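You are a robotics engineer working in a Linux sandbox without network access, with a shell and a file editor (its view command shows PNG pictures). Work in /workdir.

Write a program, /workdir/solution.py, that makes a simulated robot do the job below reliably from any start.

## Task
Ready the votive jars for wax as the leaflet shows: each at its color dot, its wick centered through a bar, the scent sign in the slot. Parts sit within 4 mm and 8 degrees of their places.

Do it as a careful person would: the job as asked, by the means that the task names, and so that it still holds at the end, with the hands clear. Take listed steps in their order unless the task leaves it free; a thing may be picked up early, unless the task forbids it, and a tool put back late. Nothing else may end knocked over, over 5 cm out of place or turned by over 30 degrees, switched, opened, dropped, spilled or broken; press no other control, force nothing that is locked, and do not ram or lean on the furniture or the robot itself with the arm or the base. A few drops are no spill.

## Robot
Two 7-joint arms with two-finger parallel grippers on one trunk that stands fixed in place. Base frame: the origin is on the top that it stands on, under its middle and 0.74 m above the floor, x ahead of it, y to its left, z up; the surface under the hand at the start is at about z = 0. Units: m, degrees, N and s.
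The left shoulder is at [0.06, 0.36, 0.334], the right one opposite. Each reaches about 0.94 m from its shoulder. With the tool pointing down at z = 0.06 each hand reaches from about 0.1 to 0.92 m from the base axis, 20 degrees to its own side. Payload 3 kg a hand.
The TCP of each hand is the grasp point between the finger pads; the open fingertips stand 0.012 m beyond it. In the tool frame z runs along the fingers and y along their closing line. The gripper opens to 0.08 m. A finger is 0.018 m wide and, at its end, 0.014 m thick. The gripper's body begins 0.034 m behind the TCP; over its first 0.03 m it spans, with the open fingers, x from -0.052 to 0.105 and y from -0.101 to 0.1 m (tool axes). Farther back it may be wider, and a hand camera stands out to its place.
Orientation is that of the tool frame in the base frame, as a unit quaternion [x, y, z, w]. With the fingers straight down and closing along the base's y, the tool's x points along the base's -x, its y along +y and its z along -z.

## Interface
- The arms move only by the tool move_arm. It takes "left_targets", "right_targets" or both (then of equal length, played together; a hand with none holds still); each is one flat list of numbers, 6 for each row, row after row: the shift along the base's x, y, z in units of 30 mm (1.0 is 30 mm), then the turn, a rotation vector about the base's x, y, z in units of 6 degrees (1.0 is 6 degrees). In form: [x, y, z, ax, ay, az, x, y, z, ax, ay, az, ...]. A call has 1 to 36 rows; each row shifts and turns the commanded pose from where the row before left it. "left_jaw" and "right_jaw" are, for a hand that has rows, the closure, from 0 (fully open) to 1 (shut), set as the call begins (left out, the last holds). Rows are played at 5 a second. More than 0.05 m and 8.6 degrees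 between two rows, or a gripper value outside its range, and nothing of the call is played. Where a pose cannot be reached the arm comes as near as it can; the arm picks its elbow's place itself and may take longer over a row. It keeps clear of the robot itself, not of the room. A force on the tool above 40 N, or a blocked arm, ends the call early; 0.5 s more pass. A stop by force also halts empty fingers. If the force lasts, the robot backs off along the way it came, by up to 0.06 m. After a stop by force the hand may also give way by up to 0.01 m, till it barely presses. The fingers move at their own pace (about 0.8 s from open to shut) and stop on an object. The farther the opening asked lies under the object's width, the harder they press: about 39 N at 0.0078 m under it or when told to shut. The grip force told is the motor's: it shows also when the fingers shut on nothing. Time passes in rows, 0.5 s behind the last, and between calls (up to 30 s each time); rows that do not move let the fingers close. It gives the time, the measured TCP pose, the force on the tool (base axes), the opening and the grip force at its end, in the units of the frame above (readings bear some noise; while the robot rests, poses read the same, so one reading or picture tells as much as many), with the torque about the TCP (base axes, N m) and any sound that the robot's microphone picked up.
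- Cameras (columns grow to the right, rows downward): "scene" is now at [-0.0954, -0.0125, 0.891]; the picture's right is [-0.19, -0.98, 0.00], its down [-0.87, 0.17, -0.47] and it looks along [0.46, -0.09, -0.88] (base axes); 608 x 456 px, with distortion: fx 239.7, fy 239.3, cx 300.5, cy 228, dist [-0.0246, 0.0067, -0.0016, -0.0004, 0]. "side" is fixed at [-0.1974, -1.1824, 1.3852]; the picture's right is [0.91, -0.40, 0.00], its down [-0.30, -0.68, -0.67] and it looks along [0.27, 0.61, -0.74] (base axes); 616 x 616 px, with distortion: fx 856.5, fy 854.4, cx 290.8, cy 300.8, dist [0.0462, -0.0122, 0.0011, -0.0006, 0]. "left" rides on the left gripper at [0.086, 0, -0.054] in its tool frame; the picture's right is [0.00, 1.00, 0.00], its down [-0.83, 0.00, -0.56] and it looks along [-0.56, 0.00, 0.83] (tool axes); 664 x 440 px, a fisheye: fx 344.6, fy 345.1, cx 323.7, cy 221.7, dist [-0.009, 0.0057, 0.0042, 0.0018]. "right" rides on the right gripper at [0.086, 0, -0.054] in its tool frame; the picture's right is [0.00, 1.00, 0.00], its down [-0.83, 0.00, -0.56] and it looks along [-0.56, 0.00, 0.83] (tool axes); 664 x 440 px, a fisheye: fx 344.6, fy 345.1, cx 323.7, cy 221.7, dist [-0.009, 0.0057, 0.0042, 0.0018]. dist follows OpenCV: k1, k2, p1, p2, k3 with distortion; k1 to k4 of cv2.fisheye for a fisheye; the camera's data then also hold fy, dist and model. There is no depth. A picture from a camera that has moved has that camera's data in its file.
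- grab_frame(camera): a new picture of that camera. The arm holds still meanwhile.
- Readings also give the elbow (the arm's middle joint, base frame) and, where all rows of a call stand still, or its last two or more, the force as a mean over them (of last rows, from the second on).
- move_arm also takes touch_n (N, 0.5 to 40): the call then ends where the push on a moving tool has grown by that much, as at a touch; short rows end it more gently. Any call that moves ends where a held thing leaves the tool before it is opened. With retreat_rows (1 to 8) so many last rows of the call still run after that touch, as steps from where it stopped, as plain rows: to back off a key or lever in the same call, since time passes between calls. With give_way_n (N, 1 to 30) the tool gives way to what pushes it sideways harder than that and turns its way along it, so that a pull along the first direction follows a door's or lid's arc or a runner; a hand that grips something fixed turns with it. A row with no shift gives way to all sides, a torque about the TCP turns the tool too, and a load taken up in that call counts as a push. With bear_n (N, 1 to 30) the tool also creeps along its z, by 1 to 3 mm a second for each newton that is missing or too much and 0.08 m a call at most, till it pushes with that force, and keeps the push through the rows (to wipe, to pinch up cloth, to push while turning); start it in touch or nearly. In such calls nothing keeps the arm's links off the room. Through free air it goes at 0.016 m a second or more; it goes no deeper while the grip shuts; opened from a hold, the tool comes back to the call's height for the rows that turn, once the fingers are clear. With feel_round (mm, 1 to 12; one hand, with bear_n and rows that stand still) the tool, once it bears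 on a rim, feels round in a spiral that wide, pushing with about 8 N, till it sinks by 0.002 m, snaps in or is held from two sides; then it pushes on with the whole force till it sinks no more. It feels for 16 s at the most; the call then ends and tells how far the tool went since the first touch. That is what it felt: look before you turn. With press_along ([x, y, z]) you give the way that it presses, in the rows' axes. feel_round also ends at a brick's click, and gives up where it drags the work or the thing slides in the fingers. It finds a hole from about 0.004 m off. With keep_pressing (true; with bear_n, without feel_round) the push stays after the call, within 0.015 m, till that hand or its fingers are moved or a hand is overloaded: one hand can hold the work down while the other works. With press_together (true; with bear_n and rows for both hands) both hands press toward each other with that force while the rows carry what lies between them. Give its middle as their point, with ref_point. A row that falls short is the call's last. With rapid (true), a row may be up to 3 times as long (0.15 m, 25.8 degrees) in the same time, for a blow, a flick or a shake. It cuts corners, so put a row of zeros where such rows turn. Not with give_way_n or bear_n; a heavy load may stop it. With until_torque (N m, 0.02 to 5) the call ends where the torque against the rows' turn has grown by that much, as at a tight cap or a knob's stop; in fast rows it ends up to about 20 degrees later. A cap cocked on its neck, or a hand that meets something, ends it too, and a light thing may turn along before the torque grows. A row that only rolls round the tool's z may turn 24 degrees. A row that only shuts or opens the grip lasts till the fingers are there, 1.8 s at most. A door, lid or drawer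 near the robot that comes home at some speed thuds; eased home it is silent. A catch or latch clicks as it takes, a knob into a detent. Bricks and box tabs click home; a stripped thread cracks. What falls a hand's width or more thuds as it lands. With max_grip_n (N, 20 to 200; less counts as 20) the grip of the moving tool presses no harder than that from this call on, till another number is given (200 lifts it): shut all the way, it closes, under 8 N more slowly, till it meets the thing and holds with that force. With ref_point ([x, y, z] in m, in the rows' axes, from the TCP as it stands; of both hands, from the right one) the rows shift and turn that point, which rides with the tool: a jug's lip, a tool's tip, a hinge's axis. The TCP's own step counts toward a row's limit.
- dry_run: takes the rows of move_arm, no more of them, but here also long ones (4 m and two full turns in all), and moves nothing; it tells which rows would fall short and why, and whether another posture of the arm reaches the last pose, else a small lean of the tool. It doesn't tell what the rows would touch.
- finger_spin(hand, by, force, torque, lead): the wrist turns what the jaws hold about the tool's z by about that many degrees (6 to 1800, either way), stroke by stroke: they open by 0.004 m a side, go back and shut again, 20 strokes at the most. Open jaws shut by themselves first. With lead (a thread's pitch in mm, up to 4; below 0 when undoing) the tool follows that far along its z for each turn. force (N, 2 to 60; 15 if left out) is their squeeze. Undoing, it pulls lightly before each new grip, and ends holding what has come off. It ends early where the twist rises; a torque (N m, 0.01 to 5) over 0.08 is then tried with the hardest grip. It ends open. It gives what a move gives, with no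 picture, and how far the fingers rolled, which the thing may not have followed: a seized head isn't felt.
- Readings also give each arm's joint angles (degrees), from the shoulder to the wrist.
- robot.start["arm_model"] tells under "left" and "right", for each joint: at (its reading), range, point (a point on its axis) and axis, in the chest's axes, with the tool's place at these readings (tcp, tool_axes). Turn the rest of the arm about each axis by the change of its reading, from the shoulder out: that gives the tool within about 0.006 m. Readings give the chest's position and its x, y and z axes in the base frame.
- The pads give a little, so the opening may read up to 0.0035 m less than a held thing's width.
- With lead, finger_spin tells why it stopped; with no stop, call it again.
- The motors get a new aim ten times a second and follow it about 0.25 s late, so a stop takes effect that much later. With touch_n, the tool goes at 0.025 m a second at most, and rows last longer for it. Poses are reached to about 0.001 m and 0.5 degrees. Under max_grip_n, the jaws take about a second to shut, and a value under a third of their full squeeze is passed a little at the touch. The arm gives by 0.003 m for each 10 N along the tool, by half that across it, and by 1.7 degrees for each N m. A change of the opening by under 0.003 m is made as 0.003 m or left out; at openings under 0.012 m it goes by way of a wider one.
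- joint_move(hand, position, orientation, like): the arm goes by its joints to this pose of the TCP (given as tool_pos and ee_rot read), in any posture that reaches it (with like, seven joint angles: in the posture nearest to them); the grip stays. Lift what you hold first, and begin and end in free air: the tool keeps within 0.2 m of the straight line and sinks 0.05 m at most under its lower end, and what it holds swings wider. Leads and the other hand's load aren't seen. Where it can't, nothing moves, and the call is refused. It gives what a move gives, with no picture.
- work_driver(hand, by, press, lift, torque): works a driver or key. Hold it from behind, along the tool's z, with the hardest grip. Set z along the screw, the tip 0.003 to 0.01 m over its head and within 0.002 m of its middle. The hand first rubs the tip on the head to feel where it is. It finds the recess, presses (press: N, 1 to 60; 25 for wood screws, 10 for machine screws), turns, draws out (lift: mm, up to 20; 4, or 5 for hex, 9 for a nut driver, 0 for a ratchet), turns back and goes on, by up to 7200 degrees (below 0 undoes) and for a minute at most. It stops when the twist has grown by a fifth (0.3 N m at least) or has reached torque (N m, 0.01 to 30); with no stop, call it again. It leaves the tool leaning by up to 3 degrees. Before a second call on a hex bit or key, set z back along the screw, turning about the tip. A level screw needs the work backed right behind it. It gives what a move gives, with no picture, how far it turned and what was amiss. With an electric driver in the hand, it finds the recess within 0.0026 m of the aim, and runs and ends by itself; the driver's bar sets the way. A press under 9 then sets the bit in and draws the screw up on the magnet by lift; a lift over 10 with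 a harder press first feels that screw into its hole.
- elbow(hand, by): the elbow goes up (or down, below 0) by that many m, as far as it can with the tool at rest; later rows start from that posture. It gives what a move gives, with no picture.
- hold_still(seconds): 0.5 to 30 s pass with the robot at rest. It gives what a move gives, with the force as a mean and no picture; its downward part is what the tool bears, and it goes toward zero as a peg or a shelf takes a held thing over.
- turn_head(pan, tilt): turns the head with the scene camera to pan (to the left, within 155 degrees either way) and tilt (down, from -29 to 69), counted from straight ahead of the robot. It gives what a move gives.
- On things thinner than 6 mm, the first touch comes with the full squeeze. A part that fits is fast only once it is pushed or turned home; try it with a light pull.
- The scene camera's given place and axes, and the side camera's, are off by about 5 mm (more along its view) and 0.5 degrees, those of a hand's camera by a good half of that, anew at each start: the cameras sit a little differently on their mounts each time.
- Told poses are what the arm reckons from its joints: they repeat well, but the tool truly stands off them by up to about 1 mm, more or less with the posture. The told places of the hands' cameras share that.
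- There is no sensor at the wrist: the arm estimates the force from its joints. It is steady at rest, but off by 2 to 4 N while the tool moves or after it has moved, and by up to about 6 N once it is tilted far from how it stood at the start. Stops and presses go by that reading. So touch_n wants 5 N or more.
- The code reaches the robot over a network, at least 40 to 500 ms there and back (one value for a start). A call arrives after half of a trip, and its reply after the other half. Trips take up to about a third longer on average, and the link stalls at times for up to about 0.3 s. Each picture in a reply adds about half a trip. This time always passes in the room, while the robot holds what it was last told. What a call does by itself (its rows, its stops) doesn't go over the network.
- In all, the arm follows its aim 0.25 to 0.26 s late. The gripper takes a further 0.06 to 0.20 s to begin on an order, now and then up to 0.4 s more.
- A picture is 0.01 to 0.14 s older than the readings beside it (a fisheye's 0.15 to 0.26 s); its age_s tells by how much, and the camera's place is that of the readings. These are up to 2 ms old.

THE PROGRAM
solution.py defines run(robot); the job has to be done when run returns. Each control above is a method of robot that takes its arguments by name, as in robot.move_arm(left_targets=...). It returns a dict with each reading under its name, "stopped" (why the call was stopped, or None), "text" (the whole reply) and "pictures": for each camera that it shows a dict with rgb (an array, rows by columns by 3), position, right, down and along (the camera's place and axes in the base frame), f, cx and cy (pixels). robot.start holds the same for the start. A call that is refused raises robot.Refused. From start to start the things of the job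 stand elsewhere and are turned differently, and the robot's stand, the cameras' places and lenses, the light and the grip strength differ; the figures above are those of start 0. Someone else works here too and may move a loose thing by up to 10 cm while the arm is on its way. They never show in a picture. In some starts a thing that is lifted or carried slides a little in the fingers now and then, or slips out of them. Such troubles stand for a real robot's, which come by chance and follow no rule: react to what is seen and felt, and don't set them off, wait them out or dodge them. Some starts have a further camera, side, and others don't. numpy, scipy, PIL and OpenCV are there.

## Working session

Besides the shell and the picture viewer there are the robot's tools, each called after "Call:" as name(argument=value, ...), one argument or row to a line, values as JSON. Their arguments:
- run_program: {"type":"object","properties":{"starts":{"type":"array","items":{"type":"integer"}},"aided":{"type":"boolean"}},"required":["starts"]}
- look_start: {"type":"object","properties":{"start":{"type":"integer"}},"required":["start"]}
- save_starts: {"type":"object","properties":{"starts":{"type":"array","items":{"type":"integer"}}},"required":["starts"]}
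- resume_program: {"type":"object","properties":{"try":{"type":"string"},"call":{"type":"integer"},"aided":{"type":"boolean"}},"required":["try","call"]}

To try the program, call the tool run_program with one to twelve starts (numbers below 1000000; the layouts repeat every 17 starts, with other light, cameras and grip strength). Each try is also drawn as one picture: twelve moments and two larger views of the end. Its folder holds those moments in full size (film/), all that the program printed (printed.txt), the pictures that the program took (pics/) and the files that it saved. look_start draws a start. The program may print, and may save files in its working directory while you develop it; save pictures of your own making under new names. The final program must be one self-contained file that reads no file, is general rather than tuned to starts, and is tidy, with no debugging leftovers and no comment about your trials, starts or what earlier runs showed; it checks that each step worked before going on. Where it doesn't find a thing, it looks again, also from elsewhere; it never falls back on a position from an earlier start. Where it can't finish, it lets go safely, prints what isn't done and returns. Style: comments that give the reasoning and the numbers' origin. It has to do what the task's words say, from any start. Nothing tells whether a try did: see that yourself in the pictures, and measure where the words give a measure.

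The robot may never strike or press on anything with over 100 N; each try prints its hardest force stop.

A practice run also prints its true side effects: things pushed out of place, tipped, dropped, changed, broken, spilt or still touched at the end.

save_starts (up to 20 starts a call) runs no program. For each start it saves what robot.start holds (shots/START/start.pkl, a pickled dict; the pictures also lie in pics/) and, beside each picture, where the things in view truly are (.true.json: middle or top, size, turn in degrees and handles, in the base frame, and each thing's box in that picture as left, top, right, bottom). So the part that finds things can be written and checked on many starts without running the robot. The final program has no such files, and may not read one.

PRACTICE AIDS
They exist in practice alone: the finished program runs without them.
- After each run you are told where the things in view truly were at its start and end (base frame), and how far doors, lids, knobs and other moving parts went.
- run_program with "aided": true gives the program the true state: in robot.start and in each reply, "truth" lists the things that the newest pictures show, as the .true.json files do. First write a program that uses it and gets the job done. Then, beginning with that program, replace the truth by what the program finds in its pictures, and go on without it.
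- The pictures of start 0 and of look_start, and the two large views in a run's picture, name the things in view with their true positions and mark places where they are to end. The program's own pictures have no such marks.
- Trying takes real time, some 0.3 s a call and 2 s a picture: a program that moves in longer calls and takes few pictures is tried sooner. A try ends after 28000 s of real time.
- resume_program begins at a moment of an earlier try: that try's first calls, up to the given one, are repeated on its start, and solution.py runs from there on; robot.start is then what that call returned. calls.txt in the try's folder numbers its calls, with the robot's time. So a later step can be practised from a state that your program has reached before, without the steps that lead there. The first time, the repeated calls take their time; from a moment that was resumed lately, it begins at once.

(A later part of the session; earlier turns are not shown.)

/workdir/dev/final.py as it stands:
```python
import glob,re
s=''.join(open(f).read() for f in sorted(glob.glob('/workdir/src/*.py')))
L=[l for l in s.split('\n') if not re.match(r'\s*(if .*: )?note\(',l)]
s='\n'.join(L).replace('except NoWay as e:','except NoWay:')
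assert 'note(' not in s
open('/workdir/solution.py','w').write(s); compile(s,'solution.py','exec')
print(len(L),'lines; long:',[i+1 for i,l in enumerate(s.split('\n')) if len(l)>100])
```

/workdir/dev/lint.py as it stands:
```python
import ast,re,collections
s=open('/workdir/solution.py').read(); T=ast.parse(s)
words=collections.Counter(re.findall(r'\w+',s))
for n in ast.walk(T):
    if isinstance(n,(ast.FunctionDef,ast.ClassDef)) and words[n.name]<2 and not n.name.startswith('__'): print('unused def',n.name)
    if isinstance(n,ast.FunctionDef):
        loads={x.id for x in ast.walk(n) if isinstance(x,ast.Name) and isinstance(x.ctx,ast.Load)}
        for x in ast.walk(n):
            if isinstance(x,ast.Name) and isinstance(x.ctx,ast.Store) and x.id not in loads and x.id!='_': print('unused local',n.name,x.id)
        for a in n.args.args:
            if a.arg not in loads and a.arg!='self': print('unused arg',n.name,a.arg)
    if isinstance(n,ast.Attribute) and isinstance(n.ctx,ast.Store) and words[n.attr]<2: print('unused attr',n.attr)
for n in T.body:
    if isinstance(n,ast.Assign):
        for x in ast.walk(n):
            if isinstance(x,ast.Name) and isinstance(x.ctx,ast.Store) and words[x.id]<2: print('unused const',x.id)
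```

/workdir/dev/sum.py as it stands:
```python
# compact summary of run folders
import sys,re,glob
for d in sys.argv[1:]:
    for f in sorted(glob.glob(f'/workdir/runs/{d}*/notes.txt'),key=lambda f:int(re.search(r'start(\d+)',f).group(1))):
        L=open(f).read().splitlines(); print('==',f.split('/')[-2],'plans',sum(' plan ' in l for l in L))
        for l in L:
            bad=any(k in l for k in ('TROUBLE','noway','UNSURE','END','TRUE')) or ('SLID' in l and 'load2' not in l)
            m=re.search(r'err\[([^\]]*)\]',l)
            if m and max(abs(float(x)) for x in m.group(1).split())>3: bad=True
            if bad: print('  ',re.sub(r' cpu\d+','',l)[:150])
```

```bash
cd /workdir/dev; python3 sum.py 035 | cut -c1-150 | head -40; python3 final.py; python3 lint.py; cd ..; cp -r src src_v9; cp solution.py dev/final_v9.py; grep -c "note\|truth\|open(" solution.py; grep -n "truth\|note\|open(" solution.py
```

```text
== 035_start68 plans 13
   [301 p63 447s] load bar err[-0.3 0.3 1.9] y0.2 t0/0 s1.00c0.94n46 SLID [ 0.6 0.3 -2.2 -0. 0.3 -0. ] 0.0171
   [403 p83 578s] END []
== 035_start73 plans 13
   [111 p24 157s] TRUE slide amber [-2.4 -0.3 0.5] tilt 1 at [0.348 0.08 0.063]
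   [123 p25 176s] noway the right arm would fall short of the blue jar
   [126 p25 177s] noway the right arm would fall short of the blue jar
   [282 p58 406s] load bar err[0.8 1.2 2.5] y-0.2 t0/0 s0.97c0.89n40 SLID [ 1.5 0.5 -2.4 0. -0.1 -0.1] 0.0175
   [282 p58 406s] TROUBLE the bar can't be brought to its place as it is held
   [286 p59 408s] load bar err[1.2 0.9 3.2] y-0.2 t1/1 s1.00c0.97n40 [ 0.1 -0. -0.1 -0. 0.1 0. ] 0.0175
   [358 p73 503s] END []
== 035_start74 plans 11
   [128 p27 228s] TROUBLE the left hand ended 88 mm and 15 degrees off its goal (stopped in row 4 (left hand): the held thing left the tool; the comma
   [148 p31 260s] refit amber jar err[-19.5 -36.6 -0. ] t0/0 s0.15c-0.05n459 GONE
   [363 p75 644s] END []
== 035_start75 plans 10
   [329 p68 553s] END []
== 035_start76 plans 10
   [182 p38 266s] load wick err[0.3 1. 5.3] t2/0 s1.00c0.90n39 SLID [-1.1 0.1 5.2 0. 1.9 0. ] 0.0022
   [186 p39 271s] load wick err[-0.4 1.6 5.5] t0/1 s0.97c0.07n39 [0.1 0. 0.1 0. 0.1 0. ] 0.0023
   [317 p65 457s] load sign err[ 0.2 -1.6 -1. ] y0.1 t0/2 s1.00c0.78n33 SLID [-2.8 0. 1.5 0. -0.2 -0.1] 0.0043
   [344 p70 485s] END []
== 035_start77 plans 12
   [119 p24 177s] noway the right arm would fall short of the blue jar
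   [119 p24 177s] noway the right hand has no free way
   [204 p42 310s] load wick err[1.3 1.5 5.1] t3/1 s1.00c0.29n43 SLID [ 2.5 -0. 4.8 0.2 3.4 -0.1] 0.0024
   [208 p43 316s] load wick err[1. 1.9 4. ] t0/4 s0.98c0.32n43 [-0. -0.1 0.1 -0.2 -0. 0.1] 0.0024
   [216 p44 329s] load wick err[-1.4 -1.6 0.6] t2/5 s0.98c0.21n45 SLID [-3.3 -0.1 -0.9 0.1 -2.1 -0.1] 0.0024
   [289 p59 428s] load bar err[ 0.2 -0.3 2.6] y-0.0 t0/0 s0.96c0.96n48 SLID [ 0.9 0.6 -2.4 -0. 0.4 -0.1] 0.0168
   [293 p60 435s] load bar err[0.6 0.6 3.2] y-0.1 t1/0 s1.00c0.92n48 [ 0.4 0.1 -0.7 0. -1.2 -0. ] 0.0168
   [346 p69 512s] END []
2432 lines; long: []
unused def run
0
```

Call:
run_program(
  starts=[100,101,102,103,104,105,106,107,108,109,110,111],
)

```text
start 100: the simulator could not run this start; take another

start 101: the simulator could not run this start; take another

start 102: the simulator could not run this start; take another

start 103: the simulator could not run this start; take another

start 104: the simulator could not run this start; take another

start 105: the simulator could not run this start; take another

start 106: the program ran to its end; ended at 954 s after 550 calls; force stops 7, the hardest at 96 N; side effects: none; picture: runs/036_start106/film.png
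truly, at the start (base frame, m): amber votive jar middle [0.233, 0.163, 0.031], turned -153.0 degrees; tabbed wick middle [0.229, -0.251, 0.045], turned -54.0 degrees; wick bar middle [0.354, -0.253, 0.007], turned -5.0 degrees; green votive jar middle [0.441, 0.281, 0.031], turned -145.0 degrees; tabbed wick middle [0.171, -0.226, 0.045], turned -71.0 degrees; wick bar middle [0.332, -0.348, 0.007], turned 12.0 degrees; blue votive jar middle [0.257, 0.293, 0.031], turned -28.0 degrees; tabbed wick middle [0.331, -0.397, 0.045], turned -124.0 degrees; wick bar middle [0.547, -0.39, 0.007], turned 177.0 degrees; scent sign middle [0.463, -0.292, 0.038], turned -88.0 degrees; leaflet middle [0.595, 0.003, 0.133], turned -98.0 degrees; sign block middle [0.463, -0.292, 0.013], turned -88.0 degrees; scent oil tin middle [0.699, -0.52, 0.055], turned 0.0 degrees
truly, at the end (base frame, m): amber votive jar middle [0.349, 0.08, 0.041], turned -159.0 degrees; tabbed wick middle [0.35, 0.08, 0.063], turned -49.0 degrees; wick bar middle [0.35, 0.08, 0.075], turned 0.0 degrees; green votive jar middle [0.348, -0.02, 0.041], turned -140.0 degrees; tabbed wick middle [0.35, -0.119, 0.063], turned -81.0 degrees; wick bar middle [0.16, -0.139, 0.007], turned -45.0 degrees; blue votive jar middle [0.349, -0.12, 0.041], turned 1.0 degrees; tabbed wick middle [0.358, -0.009, 0.061], turned -121.0 degrees; wick bar middle [0.35, -0.12, 0.075], turned -180.0 degrees; scent sign middle [0.407, -0.019, 0.04], turned -90.0 degrees
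Trying again, since no way was found to put the wick in the green jar.
Trying again, since the left hand ended 18 mm and 2 degrees off its goal (stopped in row 16 (left hand): the force on the tool passed its limit at 96 N (the readings are from after the stop); the commanded pose is now the measured one).
Trying again, since the left hand ended 9 mm and 4 degrees off its goal (no stop).
Trying again, since the left hand ended 8 mm and 5 degrees off its goal (stopped in row 1 (left hand): the force on the tool passed its limit at 46 N (the readings are from after the stop); the commanded pose is now the measured one).
Trying again, since the left hand ended 11 mm and 3 degrees off its goal (no stop).
Trying again, since the left hand ended 9 mm and 5 degrees off its goal (stopped in row 1 (left hand): the force on the tool passed its limit at 48 N (the readings are from after the stop); the commanded pose is now the measured one).
Trying again, since the left hand ended 10 mm and 3 degrees off its goal (no stop).
Trying again, since the left hand ended 10 mm and 4 degrees off its goal (stopped in row 1 (left hand): the force on the tool passed its limit at 49 N (the readings are from after the stop); the commanded pose is now the measured one).
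Trying again, since the left hand ended 9 mm and 3 degrees off its goal (no stop).
Trying again, since the left hand ended 9 mm and 5 degrees off its goal (stopped in row 1 (left hand): the force on the tool passed its limit at 51 N (the readings are from after the stop); the commanded pose is now the measured one).
Giving up, since the left hand ended 11 mm and 3 degrees off its goal (no stop).
Not done: wick in the green jar, bar on the green jar.

start 107: the program ran to its end; ended at 581 s after 335 calls; force stops 0; side effects: none; picture: runs/036_start107/film.png
truly, at the start (base frame, m): amber votive jar middle [0.295, 0.233, 0.031], turned 83.0 degrees; tabbed wick middle [0.186, -0.185, 0.045], turned -123.0 degrees; wick bar middle [0.373, -0.229, 0.007], turned -19.0 degrees; green votive jar middle [0.428, 0.224, 0.031], turned 39.0 degrees; tabbed wick middle [0.248, -0.253, 0.045], turned -62.0 degrees; wick bar middle [0.336, -0.282, 0.007], turned -1.0 degrees; blue votive jar middle [0.105, 0.237, 0.031], turned -134.0 degrees; tabbed wick middle [0.123, -0.241, 0.045], turned -63.0 degrees; wick bar middle [0.345, -0.382, 0.007], turned -170.0 degrees; scent sign middle [0.45, -0.324, 0.038], turned -81.0 degrees; scent oil tin middle [0.699, -0.52, 0.055], turned 0.0 degrees; leaflet middle [0.591, -0.086, 0.133], turned -91.0 degrees; sign block middle [0.45, -0.324, 0.013], turned -81.0 degrees; soy wax box middle [0.689, 0.48, 0.07], turned -84.0 degrees
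truly, at the end (base frame, m): amber votive jar middle [0.349, 0.08, 0.041], turned 128.0 degrees; tabbed wick middle [0.348, 0.08, 0.063], turned -128.0 degrees; wick bar middle [0.349, 0.079, 0.075], turned 0.0 degrees; green votive jar middle [0.35, -0.02, 0.041], turned 39.0 degrees; tabbed wick middle [0.35, -0.121, 0.063], turned -64.0 degrees; wick bar middle [0.35, -0.12, 0.075], turned 0.0 degrees; blue votive jar middle [0.349, -0.12, 0.041], turned 136.0 degrees; tabbed wick middle [0.35, -0.02, 0.063], turned -93.0 degrees; wick bar middle [0.349, -0.02, 0.075], turned 180.0 degrees; scent sign middle [0.407, -0.021, 0.04], turned -90.0 degrees
Trying again, since the left hand ended 225 mm and 15 degrees off its goal (stopped in row 8 (left hand): the arm was blocked; the commanded pose is now the measured one).
The jars are ready for wax.

start 108: the program ran to its end; ended at 650 s after 322 calls; force stops 0; side effects: none; picture: runs/036_start108/film.png
truly, at the start (base frame, m): amber votive jar middle [0.363, 0.299, 0.031], turned 146.0 degrees; tabbed wick middle [0.256, -0.092, 0.045], turned -107.0 degrees; wick bar middle [0.335, -0.117, 0.007], turned -1.0 degrees; green votive jar middle [0.533, 0.392, 0.031], turned 81.0 degrees; tabbed wick middle [0.179, -0.175, 0.045], turned -54.0 degrees; wick bar middle [0.356, -0.174, 0.007], turned 146.0 degrees; blue votive jar middle [0.363, 0.402, 0.031], turned 100.0 degrees; tabbed wick middle [0.311, -0.278, 0.045], turned -62.0 degrees; wick bar middle [0.419, -0.268, 0.007], turned 79.0 degrees; scent sign middle [0.462, -0.134, 0.038], turned -83.0 degrees; sign block middle [0.462, -0.134, 0.013], turned -83.0 degrees; leaflet middle [0.612, 0.113, 0.133], turned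 -87.0 degrees; scent oil tin middle [0.699, -0.42, 0.055], turned 0.0 degrees; soy wax box middle [0.689, 0.58, 0.07], turned -84.0 degrees
truly, at the end (base frame, m): amber votive jar middle [0.349, 0.18, 0.041], turned 176.0 degrees; tabbed wick middle [0.35, 0.08, 0.063], turned -109.0 degrees; wick bar middle [0.349, 0.179, 0.075], turned -180.0 degrees; green votive jar middle [0.349, 0.08, 0.041], turned 6.0 degrees; tabbed wick middle [0.348, 0.18, 0.063], turned -52.0 degrees; wick bar middle [0.349, -0.021, 0.075], turned -180.0 degrees; blue votive jar middle [0.349, -0.019, 0.041], turned 70.0 degrees; tabbed wick middle [0.349, -0.02, 0.063], turned -64.0 degrees; wick bar middle [0.349, 0.079, 0.075], turned -179.0 degrees; scent sign middle [0.407, 0.081, 0.04], turned -90.0 degrees
The jars are ready for wax.

start 109: the program ran to its end; ended at 660 s after 325 calls; force stops 0; side effects: none; picture: runs/036_start109/film.png
truly, at the start (base frame, m): amber votive jar middle [0.407, 0.286, 0.031], turned -69.0 degrees; tabbed wick middle [0.255, -0.138, 0.045], turned -104.0 degrees; wick bar middle [0.56, -0.079, 0.007], turned 162.0 degrees; green votive jar middle [0.391, 0.379, 0.031], turned -75.0 degrees; tabbed wick middle [0.309, -0.256, 0.045], turned -107.0 degrees; wick bar middle [0.326, -0.19, 0.007], turned 35.0 degrees; blue votive jar middle [0.237, 0.267, 0.031], turned -86.0 degrees; tabbed wick middle [0.142, -0.186, 0.045], turned -86.0 degrees; wick bar middle [0.401, -0.297, 0.007], turned -25.0 degrees; scent sign middle [0.496, -0.206, 0.038], turned -63.0 degrees; leaflet middle [0.624, 0.21, 0.133], turned -79.0 degrees; sign block middle [0.496, -0.206, 0.013], turned -63.0 degrees; scent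 oil tin middle [0.699, -0.42, 0.055], turned 0.0 degrees
truly, at the end (base frame, m): amber votive jar middle [0.349, 0.18, 0.041], turned -69.0 degrees; tabbed wick middle [0.348, 0.18, 0.063], turned -113.0 degrees; wick bar middle [0.348, 0.081, 0.075], turned 180.0 degrees; green votive jar middle [0.349, 0.08, 0.041], turned -90.0 degrees; tabbed wick middle [0.349, 0.08, 0.063], turned -98.0 degrees; wick bar middle [0.35, 0.179, 0.075], turned -180.0 degrees; blue votive jar middle [0.348, -0.02, 0.041], turned -56.0 degrees; tabbed wick middle [0.349, -0.02, 0.063], turned -94.0 degrees; wick bar middle [0.348, -0.02, 0.075], turned 180.0 degrees; scent sign middle [0.407, 0.08, 0.04], turned -90.0 degrees
The jars are ready for wax.

start 110: the program did not end by itself; ended at 73 s after 68 calls; force stops 0; side effects: none; picture: runs/036_start110/film.png
truly, at the start (base frame, m): amber votive jar middle [0.185, 0.2, 0.031], turned -112.0 degrees; tabbed wick middle [0.167, -0.031, 0.045], turned -88.0 degrees; wick bar middle [0.373, -0.142, 0.007], turned 34.0 degrees; green votive jar middle [0.424, 0.366, 0.031], turned 88.0 degrees; tabbed wick middle [0.278, -0.191, 0.045], turned -117.0 degrees; wick bar middle [0.351, -0.211, 0.007], turned -11.0 degrees; blue votive jar middle [0.275, 0.398, 0.031], turned -30.0 degrees; tabbed wick middle [0.189, -0.278, 0.045], turned -67.0 degrees; wick bar middle [0.42, -0.393, 0.007], turned -157.0 degrees; scent sign middle [0.454, -0.223, 0.038], turned -101.0 degrees; leaflet middle [0.621, 0.009, 0.133], turned -93.0 degrees; sign block middle [0.454, -0.223, 0.013], turned -101.0 degrees; scent oil tin middle [0.699, -0.42, 0.055], turned 0.0 degrees; soy wax box middle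 [0.689, 0.58, 0.07], turned -84.0 degrees
truly, at the end (base frame, m): amber votive jar middle [0.185, 0.2, 0.031], turned -112.0 degrees; tabbed wick middle [0.167, -0.031, 0.045], turned -88.0 degrees; wick bar middle [0.373, -0.142, 0.007], turned 34.0 degrees; green votive jar middle [0.424, 0.366, 0.031], turned 88.0 degrees; tabbed wick middle [0.278, -0.191, 0.045], turned -117.0 degrees; wick bar middle [0.351, -0.211, 0.007], turned -11.0 degrees; blue votive jar middle [0.275, 0.398, 0.031], turned -30.0 degrees; tabbed wick middle [0.189, -0.278, 0.045], turned -67.0 degrees; wick bar middle [0.42, -0.393, 0.007], turned -157.0 degrees; scent sign middle [0.454, -0.223, 0.038], turned -101.0 degrees; leaflet middle [0.621, 0.009, 0.133], turned -93.0 degrees; sign block middle [0.454, -0.223, 0.013], turned -101.0 degrees

start 111: the simulator could not run this start; take another
```

```bash
cd /workdir; ls; ls runs | tail -20; cat runs/036_start106/printed.txt; cat runs/036_start110/printed.txt; tail -5 runs/036_start110/calls.txt
```

```text
dev
pics
runs
shots
solution.py
src
src_v1
src_v2
src_v3
src_v4
src_v5
src_v6
src_v7
src_v8
src_v9
start0
v
034_start72
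034_start85
035_start68
035_start73
035_start74
035_start75
035_start76
035_start77
036_start100
036_start101
036_start102
036_start103
036_start104
036_start105
036_start106
036_start107
036_start108
036_start109
036_start110
036_start111
Trying again, since no way was found to put the wick in the green jar.
Trying again, since the left hand ended 18 mm and 2 degrees off its goal (stopped in row 16 (left hand): the force on the tool passed its limit at 96 N (the readings are from after the stop); the commanded pose is now the measured one).
Trying again, since the left hand ended 9 mm and 4 degrees off its goal (no stop).
Trying again, since the left hand ended 8 mm and 5 degrees off its goal (stopped in row 1 (left hand): the force on the tool passed its limit at 46 N (the readings are from after the stop); the commanded pose is now the measured one).
Trying again, since the left hand ended 11 mm and 3 degrees off its goal (no stop).
Trying again, since the left hand ended 9 mm and 5 degrees off its goal (stopped in row 1 (left hand): the force on the tool passed its limit at 48 N (the readings are from after the stop); the commanded pose is now the measured one).
Trying again, since the left hand ended 10 mm and 3 degrees off its goal (no stop).
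Trying again, since the left hand ended 10 mm and 4 degrees off its goal (stopped in row 1 (left hand): the force on the tool passed its limit at 49 N (the readings are from after the stop); the commanded pose is now the measured one).
Trying again, since the left hand ended 9 mm and 3 degrees off its goal (no stop).
Trying again, since the left hand ended 9 mm and 5 degrees off its goal (stopped in row 1 (left hand): the force on the tool passed its limit at 51 N (the readings are from after the stop); the commanded pose is now the measured one).
Giving up, since the left hand ended 11 mm and 3 degrees off its goal (no stop).
Not done: wick in the green jar, bar on the green jar.
64 69.4 s grab_frame
65 69.6 s dry_run
66 71.8 s move_arm
67 72.9 s hold_still
68 73.0 s grab_frame
```

```bash
cd /workdir; cat src/10_geometry.py src/20_robot_shape.py src/50_arm.py
```

```text
"""Readies three votive jars for wax: jars, wicks, bars and the scent sign, in the leaflet's order.

The hands' cameras survey the table and are trued up on the tray. Each part is found by its colour
and located by fitting its outline to edges. One move at a time is then planned against solids
that stand for the robot and the room. A part is looked at before it is gripped, in the fingers,
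and after it is put down; what has been moved or has fallen is sought anew and the plan is redone.
"""

import collections
import contextlib
import copy
import functools
import itertools
import math

import cv2
import numpy as np
from scipy.sparse.csgraph import dijkstra
from scipy.spatial.transform import Rotation


# ----------------------------------------------------------------------------
# Poses and solids. A pose is a 4 x 4 matrix; lengths are in m, angles in degrees.
# ----------------------------------------------------------------------------

def pose_of(position=(0, 0, 0), axes=np.eye(3)):
    pose = np.eye(4)
    pose[:3, :3], pose[:3, 3] = axes, position
    return pose


def shift(x=0.0, y=0.0, z=0.0):
    return pose_of((x, y, z))


def turn(axis, degrees):
    return pose_of(axes=Rotation.from_euler(axis, degrees, degrees=True).as_matrix())


def nudge(step):
    """The pose for a shift (first three numbers) and a rotation vector in radians."""
    return pose_of(step[:3], cv2.Rodrigues(np.array(step[3:6], float))[0])


def inverse(pose):
    return np.linalg.inv(pose)


def apply(pose, points):
    """Points through one pose, or through each of a stack of poses."""
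    points = np.asarray(points, float)
    if pose.ndim == 2:
        return points @ pose[:3, :3].T + pose[:3, 3]
    return points @ pose[:, :3, :3].transpose(0, 2, 1) + pose[:, None, :3, 3]


def norm(vectors):
    return np.sqrt(np.einsum("...i,...i", vectors, vectors))


def unit(vectors):
    return vectors / (norm(vectors)[..., None] + 1e-12)


def wrap(degrees, period=360):
    return (degrees + period / 2) % period - period / 2


def heading(vector):
    return math.degrees(math.atan2(vector[1], vector[0]))


def angle_between(a, b):
    return math.degrees(math.acos(np.clip(unit(a) @ unit(b), -1, 1)))


def apart(a, b):
    """Distance and angle between two poses."""
    cosine = (np.trace(a[:3, :3].T @ b[:3, :3]) - 1) / 2
    return norm(a[:3, 3] - b[:3, 3]), math.degrees(math.acos(np.clip(cosine, -1, 1)))


def ring(count):
    """Unit vectors round the z axis."""
    angles = np.arange(count) * 2 * np.pi / count
    return np.stack([np.cos(angles), np.sin(angles), 0 * angles], 1)


class Solid:
    """A box, or with is_round a cylinder along z, grown all round by pad."""

    def __init__(self, pose, half, is_round=False, pad=0.0, samples=None):
        self.pose, self.half = pose, np.array(half, float)
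        self.is_round, self.pad = is_round, pad
        self.radius = norm(self.half[1:] if is_round else self.half) + pad
        self.samples = self._edge_samples() if samples is None else samples

    def _edge_samples(self):
        # Convex bodies first meet with an edge or a corner, so edge points stand
        # for the whole. Walls and table need none: the hand's own edges meet them.
        if self.half.max() > 0.5:
            return np.zeros((0, 3))
        ticks = [np.linspace(-h, h, 1 + math.ceil(2 * h / 0.008)) for h in self.half]
        if self.is_round:
            rim = ring(max(1, round(2 * np.pi * self.half[0] / 0.008))) * self.half
            return np.vstack([rim + (0, 0, z) for z in (-self.half[2], self.half[2])]
                             + [[(0, 0, z) for z in ticks[2]]])
        grid = np.stack(np.meshgrid(*ticks), -1).reshape(-1, 3)
        return grid[(np.abs(grid) >= self.half - 1e-9).sum(1) >= 2]

    def at(self, pose, pad=0.0):
        return Solid(pose @ self.pose, self.half, self.is_round, self.pad + pad, self.samples)

    def local_distance(self, points):
        x, y, z = np.moveaxis(points, -1, 0)
        if self.is_round:
            overs = [np.sqrt(x * x + y * y) - self.half[0], np.abs(z) - self.half[2]]
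        else:
            overs = [np.abs(along) - half for along, half in zip((x, y, z), self.half)]
        outside = np.sqrt(sum(np.maximum(over, 0) ** 2 for over in overs))
        return outside + np.minimum(functools.reduce(np.maximum, overs), 0) - self.pad

    def distance(self, points):
        """Signed distance of points from the surface."""
        return self.local_distance((points - self.pose[:3, 3]) @ self.pose[:3, :3])

    def blocks(self, eye, points):
        """Whether the solid lies on the line from the eye to each point."""
        start = (eye - self.pose[:3, 3]) @ self.pose[:3, :3]
        rays = (points - eye) @ self.pose[:3, :3] + 1e-12
        half = np.maximum(self.half + self.pad, 0)
        crossings = np.stack([(-half - start) / rays, (half - start) / rays])
        enter, leave = crossings.min(0).max(1), crossings.max(0).min(1)
        if self.is_round:
            square = (rays[:, :2] ** 2).sum(1)
            nearest = -rays[:, :2] @ start[:2] / square
            chord = nearest ** 2 - (start[:2] @ start[:2] - half[0] ** 2) / square
            root = np.sqrt(np.maximum(chord, 0))
            enter, leave = np.maximum(enter, nearest - root), np.minimum(leave, nearest + root)
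        return np.maximum(enter, 0) < np.minimum(leave, 1)


def box(xs, ys, zs):
    low, high = np.sort([xs, ys, zs], axis=1).T
    return Solid(shift(*(low + high) / 2), (high - low) / 2)


def cylinder(radius, zs):
    return Solid(shift(z=sum(zs) / 2), (radius, radius, abs(zs[1] - zs[0]) / 2), True)


def capsule(start, end, radius):
    start, end = np.array(start, float), np.array(end, float)
    along = unit(end - start)
    across = unit(np.cross(along, np.eye(3)[np.argmin(np.abs(along))]))
    axes = np.stack([across, np.cross(along, across), along], 1)
    return Solid(pose_of((start + end) / 2, axes), (0, 0, norm(end - start) / 2), True, radius)


def placed(solids, pose, pad=0.0):
    return [solid.at(pose, pad) for solid in solids]


def hidden_from(eye, points, solids):
    result = np.zeros(len(points), bool)
    centres = np.reshape([solid.pose[:3, 3] for solid in solids], (-1, 3)) - eye
    aside = norm(centres) ** 2 - (unit(points - eye) @ centres.T).max(0, initial=0) ** 2
    for solid, square in zip(solids, aside):
        if square < (solid.radius + abs(solid.pad)) ** 2:
            result |= solid.blocks(eye, points)
    return result


def clearance(poses, carried, obstacles, enough):
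    """For each pose, the gap (told up to enough) between carried solids and obstacles."""
    gaps = np.full(len(poses), enough)
    extent = max(norm(solid.pose[:3, 3]) + solid.radius for solid in carried) + enough
    obstacles = [each for each in obstacles if (each.distance(poses[:, :3, 3]) < extent).any()]
    for solid in carried:
        frames = poses @ solid.pose
        for obstacle in obstacles:
            near = np.flatnonzero(obstacle.distance(frames[:, :3, 3]) - solid.radius < gaps)
            near = near[gaps[near] > -0.01]
            if not len(near):
                continue
            relative = inverse(obstacle.pose) @ frames[near]
            gap = obstacle.local_distance(apply(relative, solid.samples)).min(1) - solid.pad
            if len(obstacle.samples):
                theirs = (obstacle.samples - relative[:, None, :3, 3]) @ relative[:, :3, :3]
                gap = np.minimum(gap, solid.local_distance(theirs).min(1) - obstacle.pad)
            gaps[near] = np.minimum(gaps[near], gap)
    return gaps


# ----------------------------------------------------------------------------
# The robot's shape and reach
# ----------------------------------------------------------------------------

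HANDS = ("left", "right")
FULL_OPENING = 0.08
FINGERTIP = 0.012                       # beyond the TCP
TOOL_DOWN = np.diag([-1.0, 1.0, -1.0])  # fingers down, closing along the base's y
# The hand camera's nominal mount: it looks 34 degrees off the fingers' direction.
CAMERA_MOUNT = shift(0.086, 0, -0.054) @ turn("y", -34.2) @ turn("z", 90)

# Outlines within the given envelope of the gripper, as one hand's camera shows the other.
HAND_BODY = [
    box((-0.020, 0.020), (-0.094, 0.094), (-0.042, -0.034)),
    box((-0.025, 0.025), (-0.102, 0.102), (-0.062, -0.040)),
    box((-0.032, 0.032), (-0.102, 0.102), (-0.105, -0.060)),
    box((-0.053, -0.020), (-0.018, 0.018), (-0.090, -0.039)),   # block on its back
    box((0.070, 0.110), (-0.015, 0.015), (-0.088, -0.043)),     # camera
    box((0.030, 0.080), (-0.010, 0.010), (-0.100, -0.062)),     # camera bracket
    capsule((0, 0, -0.135), (0, 0, -0.240), 0.052),             # last link
]
FINGER = [box((-0.009, 0.009), (0, 0.014), (-0.006, FINGERTIP)),
          box((-0.010, 0.010), (0.002, 0.020), (-0.016, -0.006)),
          box((-0.0105, 0.0105), (0.006, 0.027), (-0.034, -0.016))]
# The head's post: its foot, the plate on that, and the pole that leans back.
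HEAD_POST = [cylinder(0.05, (0, 0.09)), box((-0.10, 0.08), (-0.028, 0.028), (0.085, 0.115)),
             capsule((-0.01, 0, 0.1), (-0.165, 0, 0.85), 0.028)]


def fingers(opening):
    return [solid.at(turn("z", side) @ shift(y=opening / 2))
            for solid in FINGER for side in (0, 180)]


def share_in_view(points, opening):
    """The share of these points (tool frame) that the hand's camera sees past the fingers."""
    local = apply(inverse(CAMERA_MOUNT), points)
    # The picture reaches 36 degrees above and below the camera's axis.
    inside = np.abs(local[:, 1]) < 0.72 * local[:, 2]
    screens = placed(fingers(opening), np.eye(4), 0.002)
    return np.mean(inside & ~hidden_from(CAMERA_MOUNT[:3, 3], points, screens))


def tool_poses(states):
    """Poses from rows of (x, y, z, yaw, pitch, roll).

    All angles zero is fingers down with the camera toward the robot. Pitch turns
    about the closing line; above zero it lifts the camera over the fingertips.
    """
    states = np.atleast_2d(states)
    poses = np.tile(np.eye(4), (len(states), 1, 1))
    angles = states[:, 3:] * (1, 1, -1)
    poses[:, :3, :3] = Rotation.from_euler("ZYX", angles, degrees=True).as_matrix() @ TOOL_DOWN
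    poses[:, :3, 3] = states[:, :3]
    return poses


def states_of(poses):
    poses = poses.reshape(-1, 4, 4)
    angles = Rotation.from_matrix(poses[:, :3, :3] @ TOOL_DOWN).as_euler("ZYX", degrees=True)
    return np.hstack([poses[:, :3, 3], angles * (1, 1, -1)])


class ArmModel:
    """Where an arm's links are: as its joints read, or for a planned pose of the tool."""

    # From the joints' places in arm_model: shoulder to elbow, elbow to wrist, and
    # the last joint's offset from the wrist, beside and along the tool.
    UPPER, FORE, BESIDE, ALONG = 0.3266, 0.3928, 0.088, 0.207
    # The elbow's range leaves 0.213 to 0.719 m between shoulder and wrist.
    SPAN = (0.232, 0.695)

    def __init__(self, model, chest):
        self.model, self.chest = model, np.array(chest)
        self.shoulder = self.chest + model["point"][1]
        # The last joint's range, as a turn of the tool against the arm's plane.
        sense = -np.array(model["axis"][6]) @ np.array(model["tool_axes"][2])
        low, high = np.sort(np.sign(sense) * np.array(model["range"][6]))
        self.twist_range = max(low + 12, -170), min(high - 12, 170)
        foot = shift(*self.shoulder[:2])
        self.pedestal = placed([cylinder(0.074, (0, 0.06)), cylinder(0.062, (0.06, 0.30)),
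                                box((-0.155, 0.01), (-0.095, 0.095), (0, 0.10))], foot)
        # The shoulder turns with the arm; its x points the way that the arm reaches.
        self.shoulder_solids = [capsule((0, -0.065, 0), (0, 0.065, 0), 0.066),
                                capsule((0, -0.035, -0.07), (0, 0.035, -0.07), 0.062)]

    def links(self, angles):
        """Solids round the links from shoulder to wrist at these joint readings."""
        pose, points, axes = shift(*self.chest), [], []
        for angle, at, point, axis in zip(angles, self.model["at"], self.model["point"],
                                          self.model["axis"]):
            points.append(apply(pose, point))
            axes.append(pose[:3, :3] @ axis)
            spin = nudge(np.r_[0, 0, 0, np.radians(angle - at) * np.array(axis)])
            pose = pose @ shift(*point) @ spin @ shift(*-np.array(point))
        solids = [capsule(points[i] - 0.065 * axes[i], points[i] + 0.065 * axes[i], 0.064)
                  for i in (1, 3, 5)]
        return solids + [capsule(points[1], points[2], 0.068), capsule(points[2], points[3], 0.068),
                         capsule(points[3], points[5], 0.075),
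                         capsule(points[1] - (0, 0, 0.07), points[1], 0.09)]

    def posture(self, poses):
        """The elbow-up posture that the arm prefers, for each of a stack of tool poses."""
        along = poses[:, :3, 2]
        joint = poses[:, :3, 3] - self.ALONG * along - self.shoulder
        fore = unit(joint * (1, 1, 0)) + (0, 0, -0.6)
        for _ in range(12):
            # The wrist's offset lies in the plane of the forearm and the tool.
            beside = unit(fore - along * (fore * along).sum(1, keepdims=True))
            wrist = joint - self.BESIDE * beside
            span = norm(wrist)
            outward = unit(wrist * (1, 1, 0))
            cosine = (self.UPPER ** 2 + span ** 2 - self.FORE ** 2) / (2 * self.UPPER * span)
            rise = np.arcsin(wrist[:, 2] / span) + np.arccos(np.clip(cosine, -1, 1))
            elbow = self.UPPER * (outward * np.cos(rise)[:, None]
                                  + np.outer(np.sin(rise), (0, 0, 1)))
            # The forearm's own axis passes 12 degrees above the line from the elbow.
            slope = np.arctan2((wrist - elbow)[:, 2], ((wrist - elbow) * outward).sum(1)) - 0.212
            fore = outward * np.cos(slope)[:, None] + np.outer(np.sin(slope), (0, 0, 1))
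        sideways = np.cross((0, 0, 1), outward)
        hinge = np.cross(beside, along)
        bend = np.degrees(np.arccos(np.clip((fore * along).sum(1), -1, 1)))
        roll = np.degrees(np.arccos(np.clip((hinge * sideways).sum(1), -1, 1)))
        twist = np.degrees(np.arctan2((beside * poses[:, :3, 1]).sum(1) * -1,
                                      (beside * poses[:, :3, 0]).sum(1) * -1))
        # Ease: 0 at a limit, 1 well inside all of them. A straight wrist is singular.
        ease = np.minimum.reduce([
            (span - self.SPAN[0]) / 0.05, (self.SPAN[1] - span) / 0.05, (bend - 18) / 15,
            (135 - bend) / 20, (115 - roll) / 35, (norm(wrist[:, :2]) - 0.12) / 0.06,
            (twist - self.twist_range[0]) / 25, (self.twist_range[1] - twist) / 25])
        balls = [(wrist + side * hinge, 0.056) for side in (-0.06, 0, 0.06)]
        balls += [(wrist + (elbow - wrist) * share, 0.07) for share in (0.25, 0.5, 0.75)]
        balls += [(elbow + side * sideways, 0.066) for side in (-0.065, 0.065)]
< truncated lines 328-330 >
...            radii=np.array([r for _, r in balls]))

    def room(self, poses, obstacles, enough):
        """The ease of each pose, and the arm's gap from obstacles and its own pedestal."""
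        posture = self.posture(poses)
        gaps = np.full(len(poses), enough)
        for obstacle in obstacles + self.pedestal:
            gaps = np.minimum(gaps, (obstacle.distance(posture["centres"])
                                     - posture["radii"]).min(1))
        frames = np.tile(shift(*self.shoulder), (len(poses), 1, 1))
        frames[:, :3, 0], frames[:, :3, 1] = posture["outward"], posture["sideways"]
        own = clearance(inverse(frames) @ poses, HAND_BODY, self.shoulder_solids, enough)
        return posture["ease"], np.minimum(gaps, own)


# ----------------------------------------------------------------------------
# Moving an arm
# ----------------------------------------------------------------------------

class Trouble(Exception):
    """A step did not work; the message tells what was seen or felt."""


class NoWay(Trouble):
    """No free way was found, and nothing has moved."""


TRAVEL_GAP = 0.016      # kept from everything in free air: pose errors and cut corners
ROW_LENGTH, ROW_TURN = 0.04, 8.0        # a row may have 0.05 m and 8.6 degrees
HOVER = 0.05            # this far back from a grip, the fingertips are clear of the thing
PARTS_HEIGHT = 0.12     # no part reaches higher, even a wick that stands on the tray
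TOUCH = 9               # N: well over the 2 to 4 N by which the force of a moving arm is off
SHIFT_UNIT, TURN_UNIT, MOST_ROWS = 0.03, 6.0, 36


def rows_between(poses):
    shifts = np.diff(poses[:, :3, 3], axis=0) / SHIFT_UNIT
    turns = Rotation.from_matrix(poses[1:, :3, :3] @ poses[:-1, :3, :3].transpose(0, 2, 1))
    return np.hstack([shifts, turns.as_rotvec(degrees=True) / TURN_UNIT])


def straight(start, goal, step):
    """Poses on the straight line, both ends included."""
    distance, angle = apart(start, goal)
    shares = np.linspace(0, 1, 1 + max(1, math.ceil(max(distance / step, angle / ROW_TURN))))
    spin = Rotation.from_matrix(goal[:3, :3] @ start[:3, :3].T).as_rotvec()
    poses = np.tile(start, (len(shares), 1, 1))
    poses[:, :3, :3] = Rotation.from_rotvec(np.outer(shares, spin)).as_matrix() @ start[:3, :3]
    poses[:, :3, 3] += np.outer(shares, goal[:3, 3] - start[:3, 3])
    return poses


class Arm:
    def __init__(self, bench, hand):
        self.bench, self.hand = bench, hand
        start = bench.robot.start
        told = start["arm_model"][hand]
        self.model = ArmModel(told, start["chest position"])
        self.pose = pose_of(self.model.chest + told["tcp"],
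                            Rotation.from_matrix(np.array(told["tool_axes"]).T).as_matrix())
        self.mount = inverse(self.pose) @ camera_pose(start["pictures"][hand])
        self.camera = Camera()
        self.load, self.grip = None, None   # what is held, and its pose in the tool frame
        self.width, self.source = 0.0, None     # the width held, and where the load stood
        self.way_out = None                 # from among things, the pose in free air
        self.at_rest = True
        self.parked_solids = []

    def reading(self, name):
        return self.bench.readings[f"{self.hand}_{name}"]

    @property
    def opening(self):
        return self.reading("opening")

    def holds(self):
        """The pads give a little, and empty fingers read about 0."""
        return max(self.width - 0.0035, 0.001) < self.opening < self.width + 0.002

    def own_solids(self):
        links = self.model.links(self.reading("joint angles"))
        return links + placed(HAND_BODY + fingers(self.opening), self.pose)

    def carried(self):
        load = placed(self.load.shape.solids, self.grip) if self.load else []
        return HAND_BODY + fingers(self.opening) + load

    def judge(self, poses, carried, obstacles, enough=0.03):
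        """Ease and least gap of arm, hand and load at each pose."""
        ease, gaps = self.model.room(poses, obstacles, enough)
        hand = clearance(poses, carried, obstacles + self.model.pedestal, enough)
        return ease, np.minimum(gaps, hand)

    def grade(self, poses, opening, obstacles, rise, planning=True):
        """What it costs to work at each pose: infinite where it can't be done.

        An empty hand comes and goes along its fingers; a load goes straight up or down by rise.
        A plan keeps some room in reserve, since a thing is never held just as planned.
        """
        # Fingers at most 80 degrees from straight down, closing within 28 degrees of level.
        down, least_ease, least_gap = (0.17, 0.05, 0.003) if planning else (0.07, -0.1, 0.0005)
        costs = np.where((-poses[:, 2, 2] > down) & (np.abs(poses[:, 2, 1]) < 0.47), 0, np.inf)
        for up, back in ((0, 0), (0, HOVER), (rise, 0), (0, HOVER / 2), (rise / 2, 0)):
            index = np.flatnonzero(np.isfinite(costs))
            if not len(index):
                break
            trial = shift(z=up) @ poses[index] @ shift(z=-back)
            ease, gaps = self.judge(trial, HAND_BODY, obstacles, 0.02)
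            tips = clearance(trial, fingers(opening), obstacles, 0.005)
            cost = (1.5 * (1 - ease) ** 2 + 2.5 * (1 - gaps / 0.02) ** 2
                    + 0.5 * (1 - tips / 0.005) ** 2)
            cost[(ease < least_ease) | (gaps < least_gap) | (tips < least_gap - 0.0023)] = np.inf
            costs[index] = np.maximum(costs[index], cost)
        return costs

    # Ways are planned in (radius, azimuth, height, yaw against the azimuth, pitch, roll)
    # about the shoulder. A line in these goes round the pedestal and winds no joint up.

    def _polar(self, pose):
        x, y, z, yaw, pitch, roll = states_of(pose)[0]
        offset = (x, y) - self.model.shoulder[:2]
        azimuth = heading(offset)
        return np.array([norm(offset), azimuth, z, wrap(yaw - azimuth), pitch, roll])

    def _poses(self, polar):
        radius, azimuth, z, yaw, pitch, roll = np.atleast_2d(polar).T
        x = self.model.shoulder[0] + radius * np.cos(np.radians(azimuth))
        y = self.model.shoulder[1] + radius * np.sin(np.radians(azimuth))
        return tool_poses(np.stack([x, y, z, yaw + azimuth, pitch, roll], 1))

    @staticmethod
    def _extent(a, b):
        """Upper bounds of the tool's travel and turn between polar states."""
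        step = b - a
        arc = np.maximum(a[..., 0], b[..., 0]) * np.radians(step[..., 1])
        return (np.sqrt(step[..., 0] ** 2 + arc ** 2 + step[..., 2] ** 2),
                np.hypot(step[..., 1] + step[..., 3], step[..., 4]) + np.abs(step[..., 5]))

    def _leg(self, a, b, step, angle):
        travel, turning = self._extent(a, b)
        return self._poses(np.linspace(a, b, 1 + max(1, math.ceil(max(travel / step,
                                                                      turning / angle)))))

    def route(self, start, goal, carried, obstacles):
        """The shortest free chain of polar states over a few likely ones, or None."""
        ends = np.array([self._polar(start), self._polar(goal)])
        nodes = list(ends)
        for height in (0.07, 0.11, 0.15, 0.2, 0.27, 0.36, 0.46):
            for radius, azimuth, z, yaw, pitch, roll in ends:
                if height > z - 0.02:
                    nodes += [(radius, azimuth, height, yaw, pitch, roll),
                              (np.clip(radius, 0.36, 0.5), azimuth, height, yaw, pitch / 2, 0)]
            middle = ends.mean(0)
            nodes += [(radius, middle[1], height, middle[3], middle[4], 0)
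                      for radius in (0.28, 0.38, 0.5)]
        nodes = np.array(nodes, float)
        end_poses = self._poses(ends)
        end_ease, end_gaps = self.judge(end_poses, carried, obstacles)
        if end_ease[1] < -0.1 or end_gaps[1] < 0:
            return None

        def is_free(poses):
            # Either end may be tighter than free air; the demand grows away from it.
            away = norm(poses[:, None, :3, 3] - end_poses[:, :3, 3])
            ease, gaps = self.judge(poses, carried, obstacles, TRAVEL_GAP)
            return ((gaps >= np.minimum(TRAVEL_GAP, (end_gaps - 0.002 + away / 8).min(1)))
                    & (ease >= np.minimum(0.1, (end_ease - 0.1 + away).min(1))))

        nodes = np.vstack([ends, nodes[2:][is_free(self._poses(nodes[2:]))]])
        travel, turning = self._extent(nodes[:, None], nodes[None])
        costs = np.hypot(travel, turning * ROW_LENGTH / ROW_TURN / 2) + 0.02
        proven = set()
        for _ in range(120):
            totals, before = dijkstra(costs, indices=0, return_predecessors=True)
            if np.isinf(totals[1]):
                break
            chain = [1]
            while chain[0]:
                chain.insert(0, before[chain[0]])
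            for leg in zip(chain, chain[1:]):
                if leg not in proven and not is_free(self._leg(*nodes[list(leg)], 0.015, 6)).all():
                    costs[leg] = costs[leg[::-1]] = np.inf
                    break
                proven.add(leg)
            else:
                return nodes[chain]
        return None

    def reaches(self, poses):
        """Asks the robot whether it could follow these poses from where it stands."""
        keep = np.unique(np.linspace(0, len(poses) - 1, MOST_ROWS).round().astype(int))
        rows = rows_between(np.concatenate([[self.pose], poses[keep]]))
        reply = self.bench.robot.dry_run(**{f"{self.hand}_targets": rows.ravel().tolist()})
        return not any("fall short" in key for key in reply)

    def play(self, rows, **options):
        """Plays rows; returns why the robot stopped early, if it did."""
        stopped = None
        for first in range(0, len(rows), MOST_ROWS):
            part = np.ravel(rows[first:first + MOST_ROWS]).tolist()
            self.at_rest = False
            self.bench.readings = self.bench.robot.move_arm(**{f"{self.hand}_targets": part},
                                                            **options)
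            self.pose = pose_of(self.reading("tool_pos"),
                                Rotation.from_quat(self.reading("ee_rot")).as_matrix())
            stopped = self.bench.readings["stopped"]
            if stopped:
                break
        return stopped

    def slide(self, goal, step=0.02, **options):
        """Goes straight to a pose; returns why it stopped early, if it did."""
        return self.play(rows_between(straight(self.pose, goal, step)), **options)

    def feel_down(self, poses):
        """Goes gently through poses till something stops it; tells whether nothing did."""
        for pose in poses:
            stopped = self.slide(pose, 0.002, touch_n=TOUCH)
            note('down', np.round((self.pose - poses[-1])[:3, 3] * 1000, 1), stopped and stopped[:20], self.reading('wrist_force'))
            # A call that ends just short of the touch force leaves the arm bent by 2 to 3 mm.
            if stopped or (self.pose - pose)[2, 3] > 0.002:
                return False
        return True

    def come_out(self):
        if self.way_out is not None:
            self.slide(self.way_out, 0.012)
            self.way_out = None

    def rise_clear(self):
        """Goes straight up till the hand is above anything that may stand on the table."""
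        self.come_out()
        lowest = min(apply(self.pose @ solid.pose, solid.samples)[:, 2].min() - solid.pad
                     for solid in self.carried())
        if lowest < PARTS_HEIGHT + TRAVEL_GAP:
            self.slide(shift(z=PARTS_HEIGHT + TRAVEL_GAP - lowest) @ self.pose)

    def travel(self, goal, opening=None):
        """Goes to a pose through free air, with the empty fingers going to an opening."""
        self.come_out()
        carried = self.carried() + (fingers(opening) if opening is not None else [])
        chain = self.route(self.pose, goal, carried, self.bench.obstacles(self))
        if chain is None:
            raise NoWay(f"the {self.hand} hand has no free way")
        # Each leg repeats the pose before it: that row of rest keeps the corner sharp.
        step = ROW_LENGTH * (0.7 if self.load else 1)
        poses = np.concatenate([self._leg(a, b, step, ROW_TURN) for a, b in zip(chain, chain[1:])])
        if not self.reaches(poses[1:]):
            raise NoWay(f"the {self.hand} arm would fall short")
        stopped = self.play(rows_between(poses), **({} if opening is None else self.jaw(opening)))
        distance, angle = apart(self.pose, goal)
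        if stopped or distance > 0.008 or angle > 3:
            raise Trouble(f"the {self.hand} hand ended {1000 * distance:.0f} mm and "
                          f"{angle:.0f} degrees off its goal ({stopped or 'no stop'})")

    def jaw(self, opening):
        return {f"{self.hand}_jaw": float(np.clip(1 - opening / FULL_OPENING, 0, 1))}

    def set_fingers(self, opening, **options):
        """The rows of rest cover the gripper's delay and its slow, force-limited closing."""
        self.play(np.zeros((7 if opening == 0 else 3, 6)), **self.jaw(opening), **options)

    def look(self):
        """A picture at rest. It is up to 0.26 s old, and the arm as much behind its aim."""
        if not self.at_rest:
            self.bench.readings = self.bench.robot.hold_still(seconds=0.5)
            self.at_rest = True
        picture = self.bench.robot.grab_frame(camera=self.hand)["pictures"][self.hand]
        # The camera's axes are told more finely than the tool's. Its place is up to 2 mm off
        # along the base's axes, which no fit of the mount makes up for; the tool's place is not.
        self.pose = pose_of(self.reading("tool_pos"),
                            (camera_pose(picture) @ inverse(self.mount))[:3, :3])
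        other = self.bench.other(self)
        screens = placed(HAND_BODY[:3] + fingers(self.opening), self.pose, 0.001)
        screens += self.model.links(self.reading("joint angles"))
        screens += placed(other.own_solids(), np.eye(4), 0.002)
        screens += placed(self.model.pedestal + other.model.pedestal + HEAD_POST, np.eye(4), 0.006)
        return View(picture, self.pose @ self.mount, self.camera, screens)

    def pose_to_see(self, point, distance, yaw, pitch):
        """The tool's pose that shows a point in the open upper part of the picture."""
        pose = tool_poses((0, 0, 0, yaw, pitch, 0))[0]
        seen = apply(pose @ self.mount, distance * unit(np.array([0, -0.1, 1])))
        return shift(*point - seen) @ pose

    @property
    def parking_pose(self):
        """High in front of the shoulder, so that the other arm passes below."""
        return tool_poses((*self.model.shoulder[:2] + (0.30, 0), 0.52, 0, 30, 0))[0]

    @property
    def is_parked(self):
        return apart(self.pose, self.parking_pose)[0] < 0.02

    def park(self):
        if not self.is_parked:
            self.travel(self.parking_pose)
        self.parked_solids = self.own_solids()
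```

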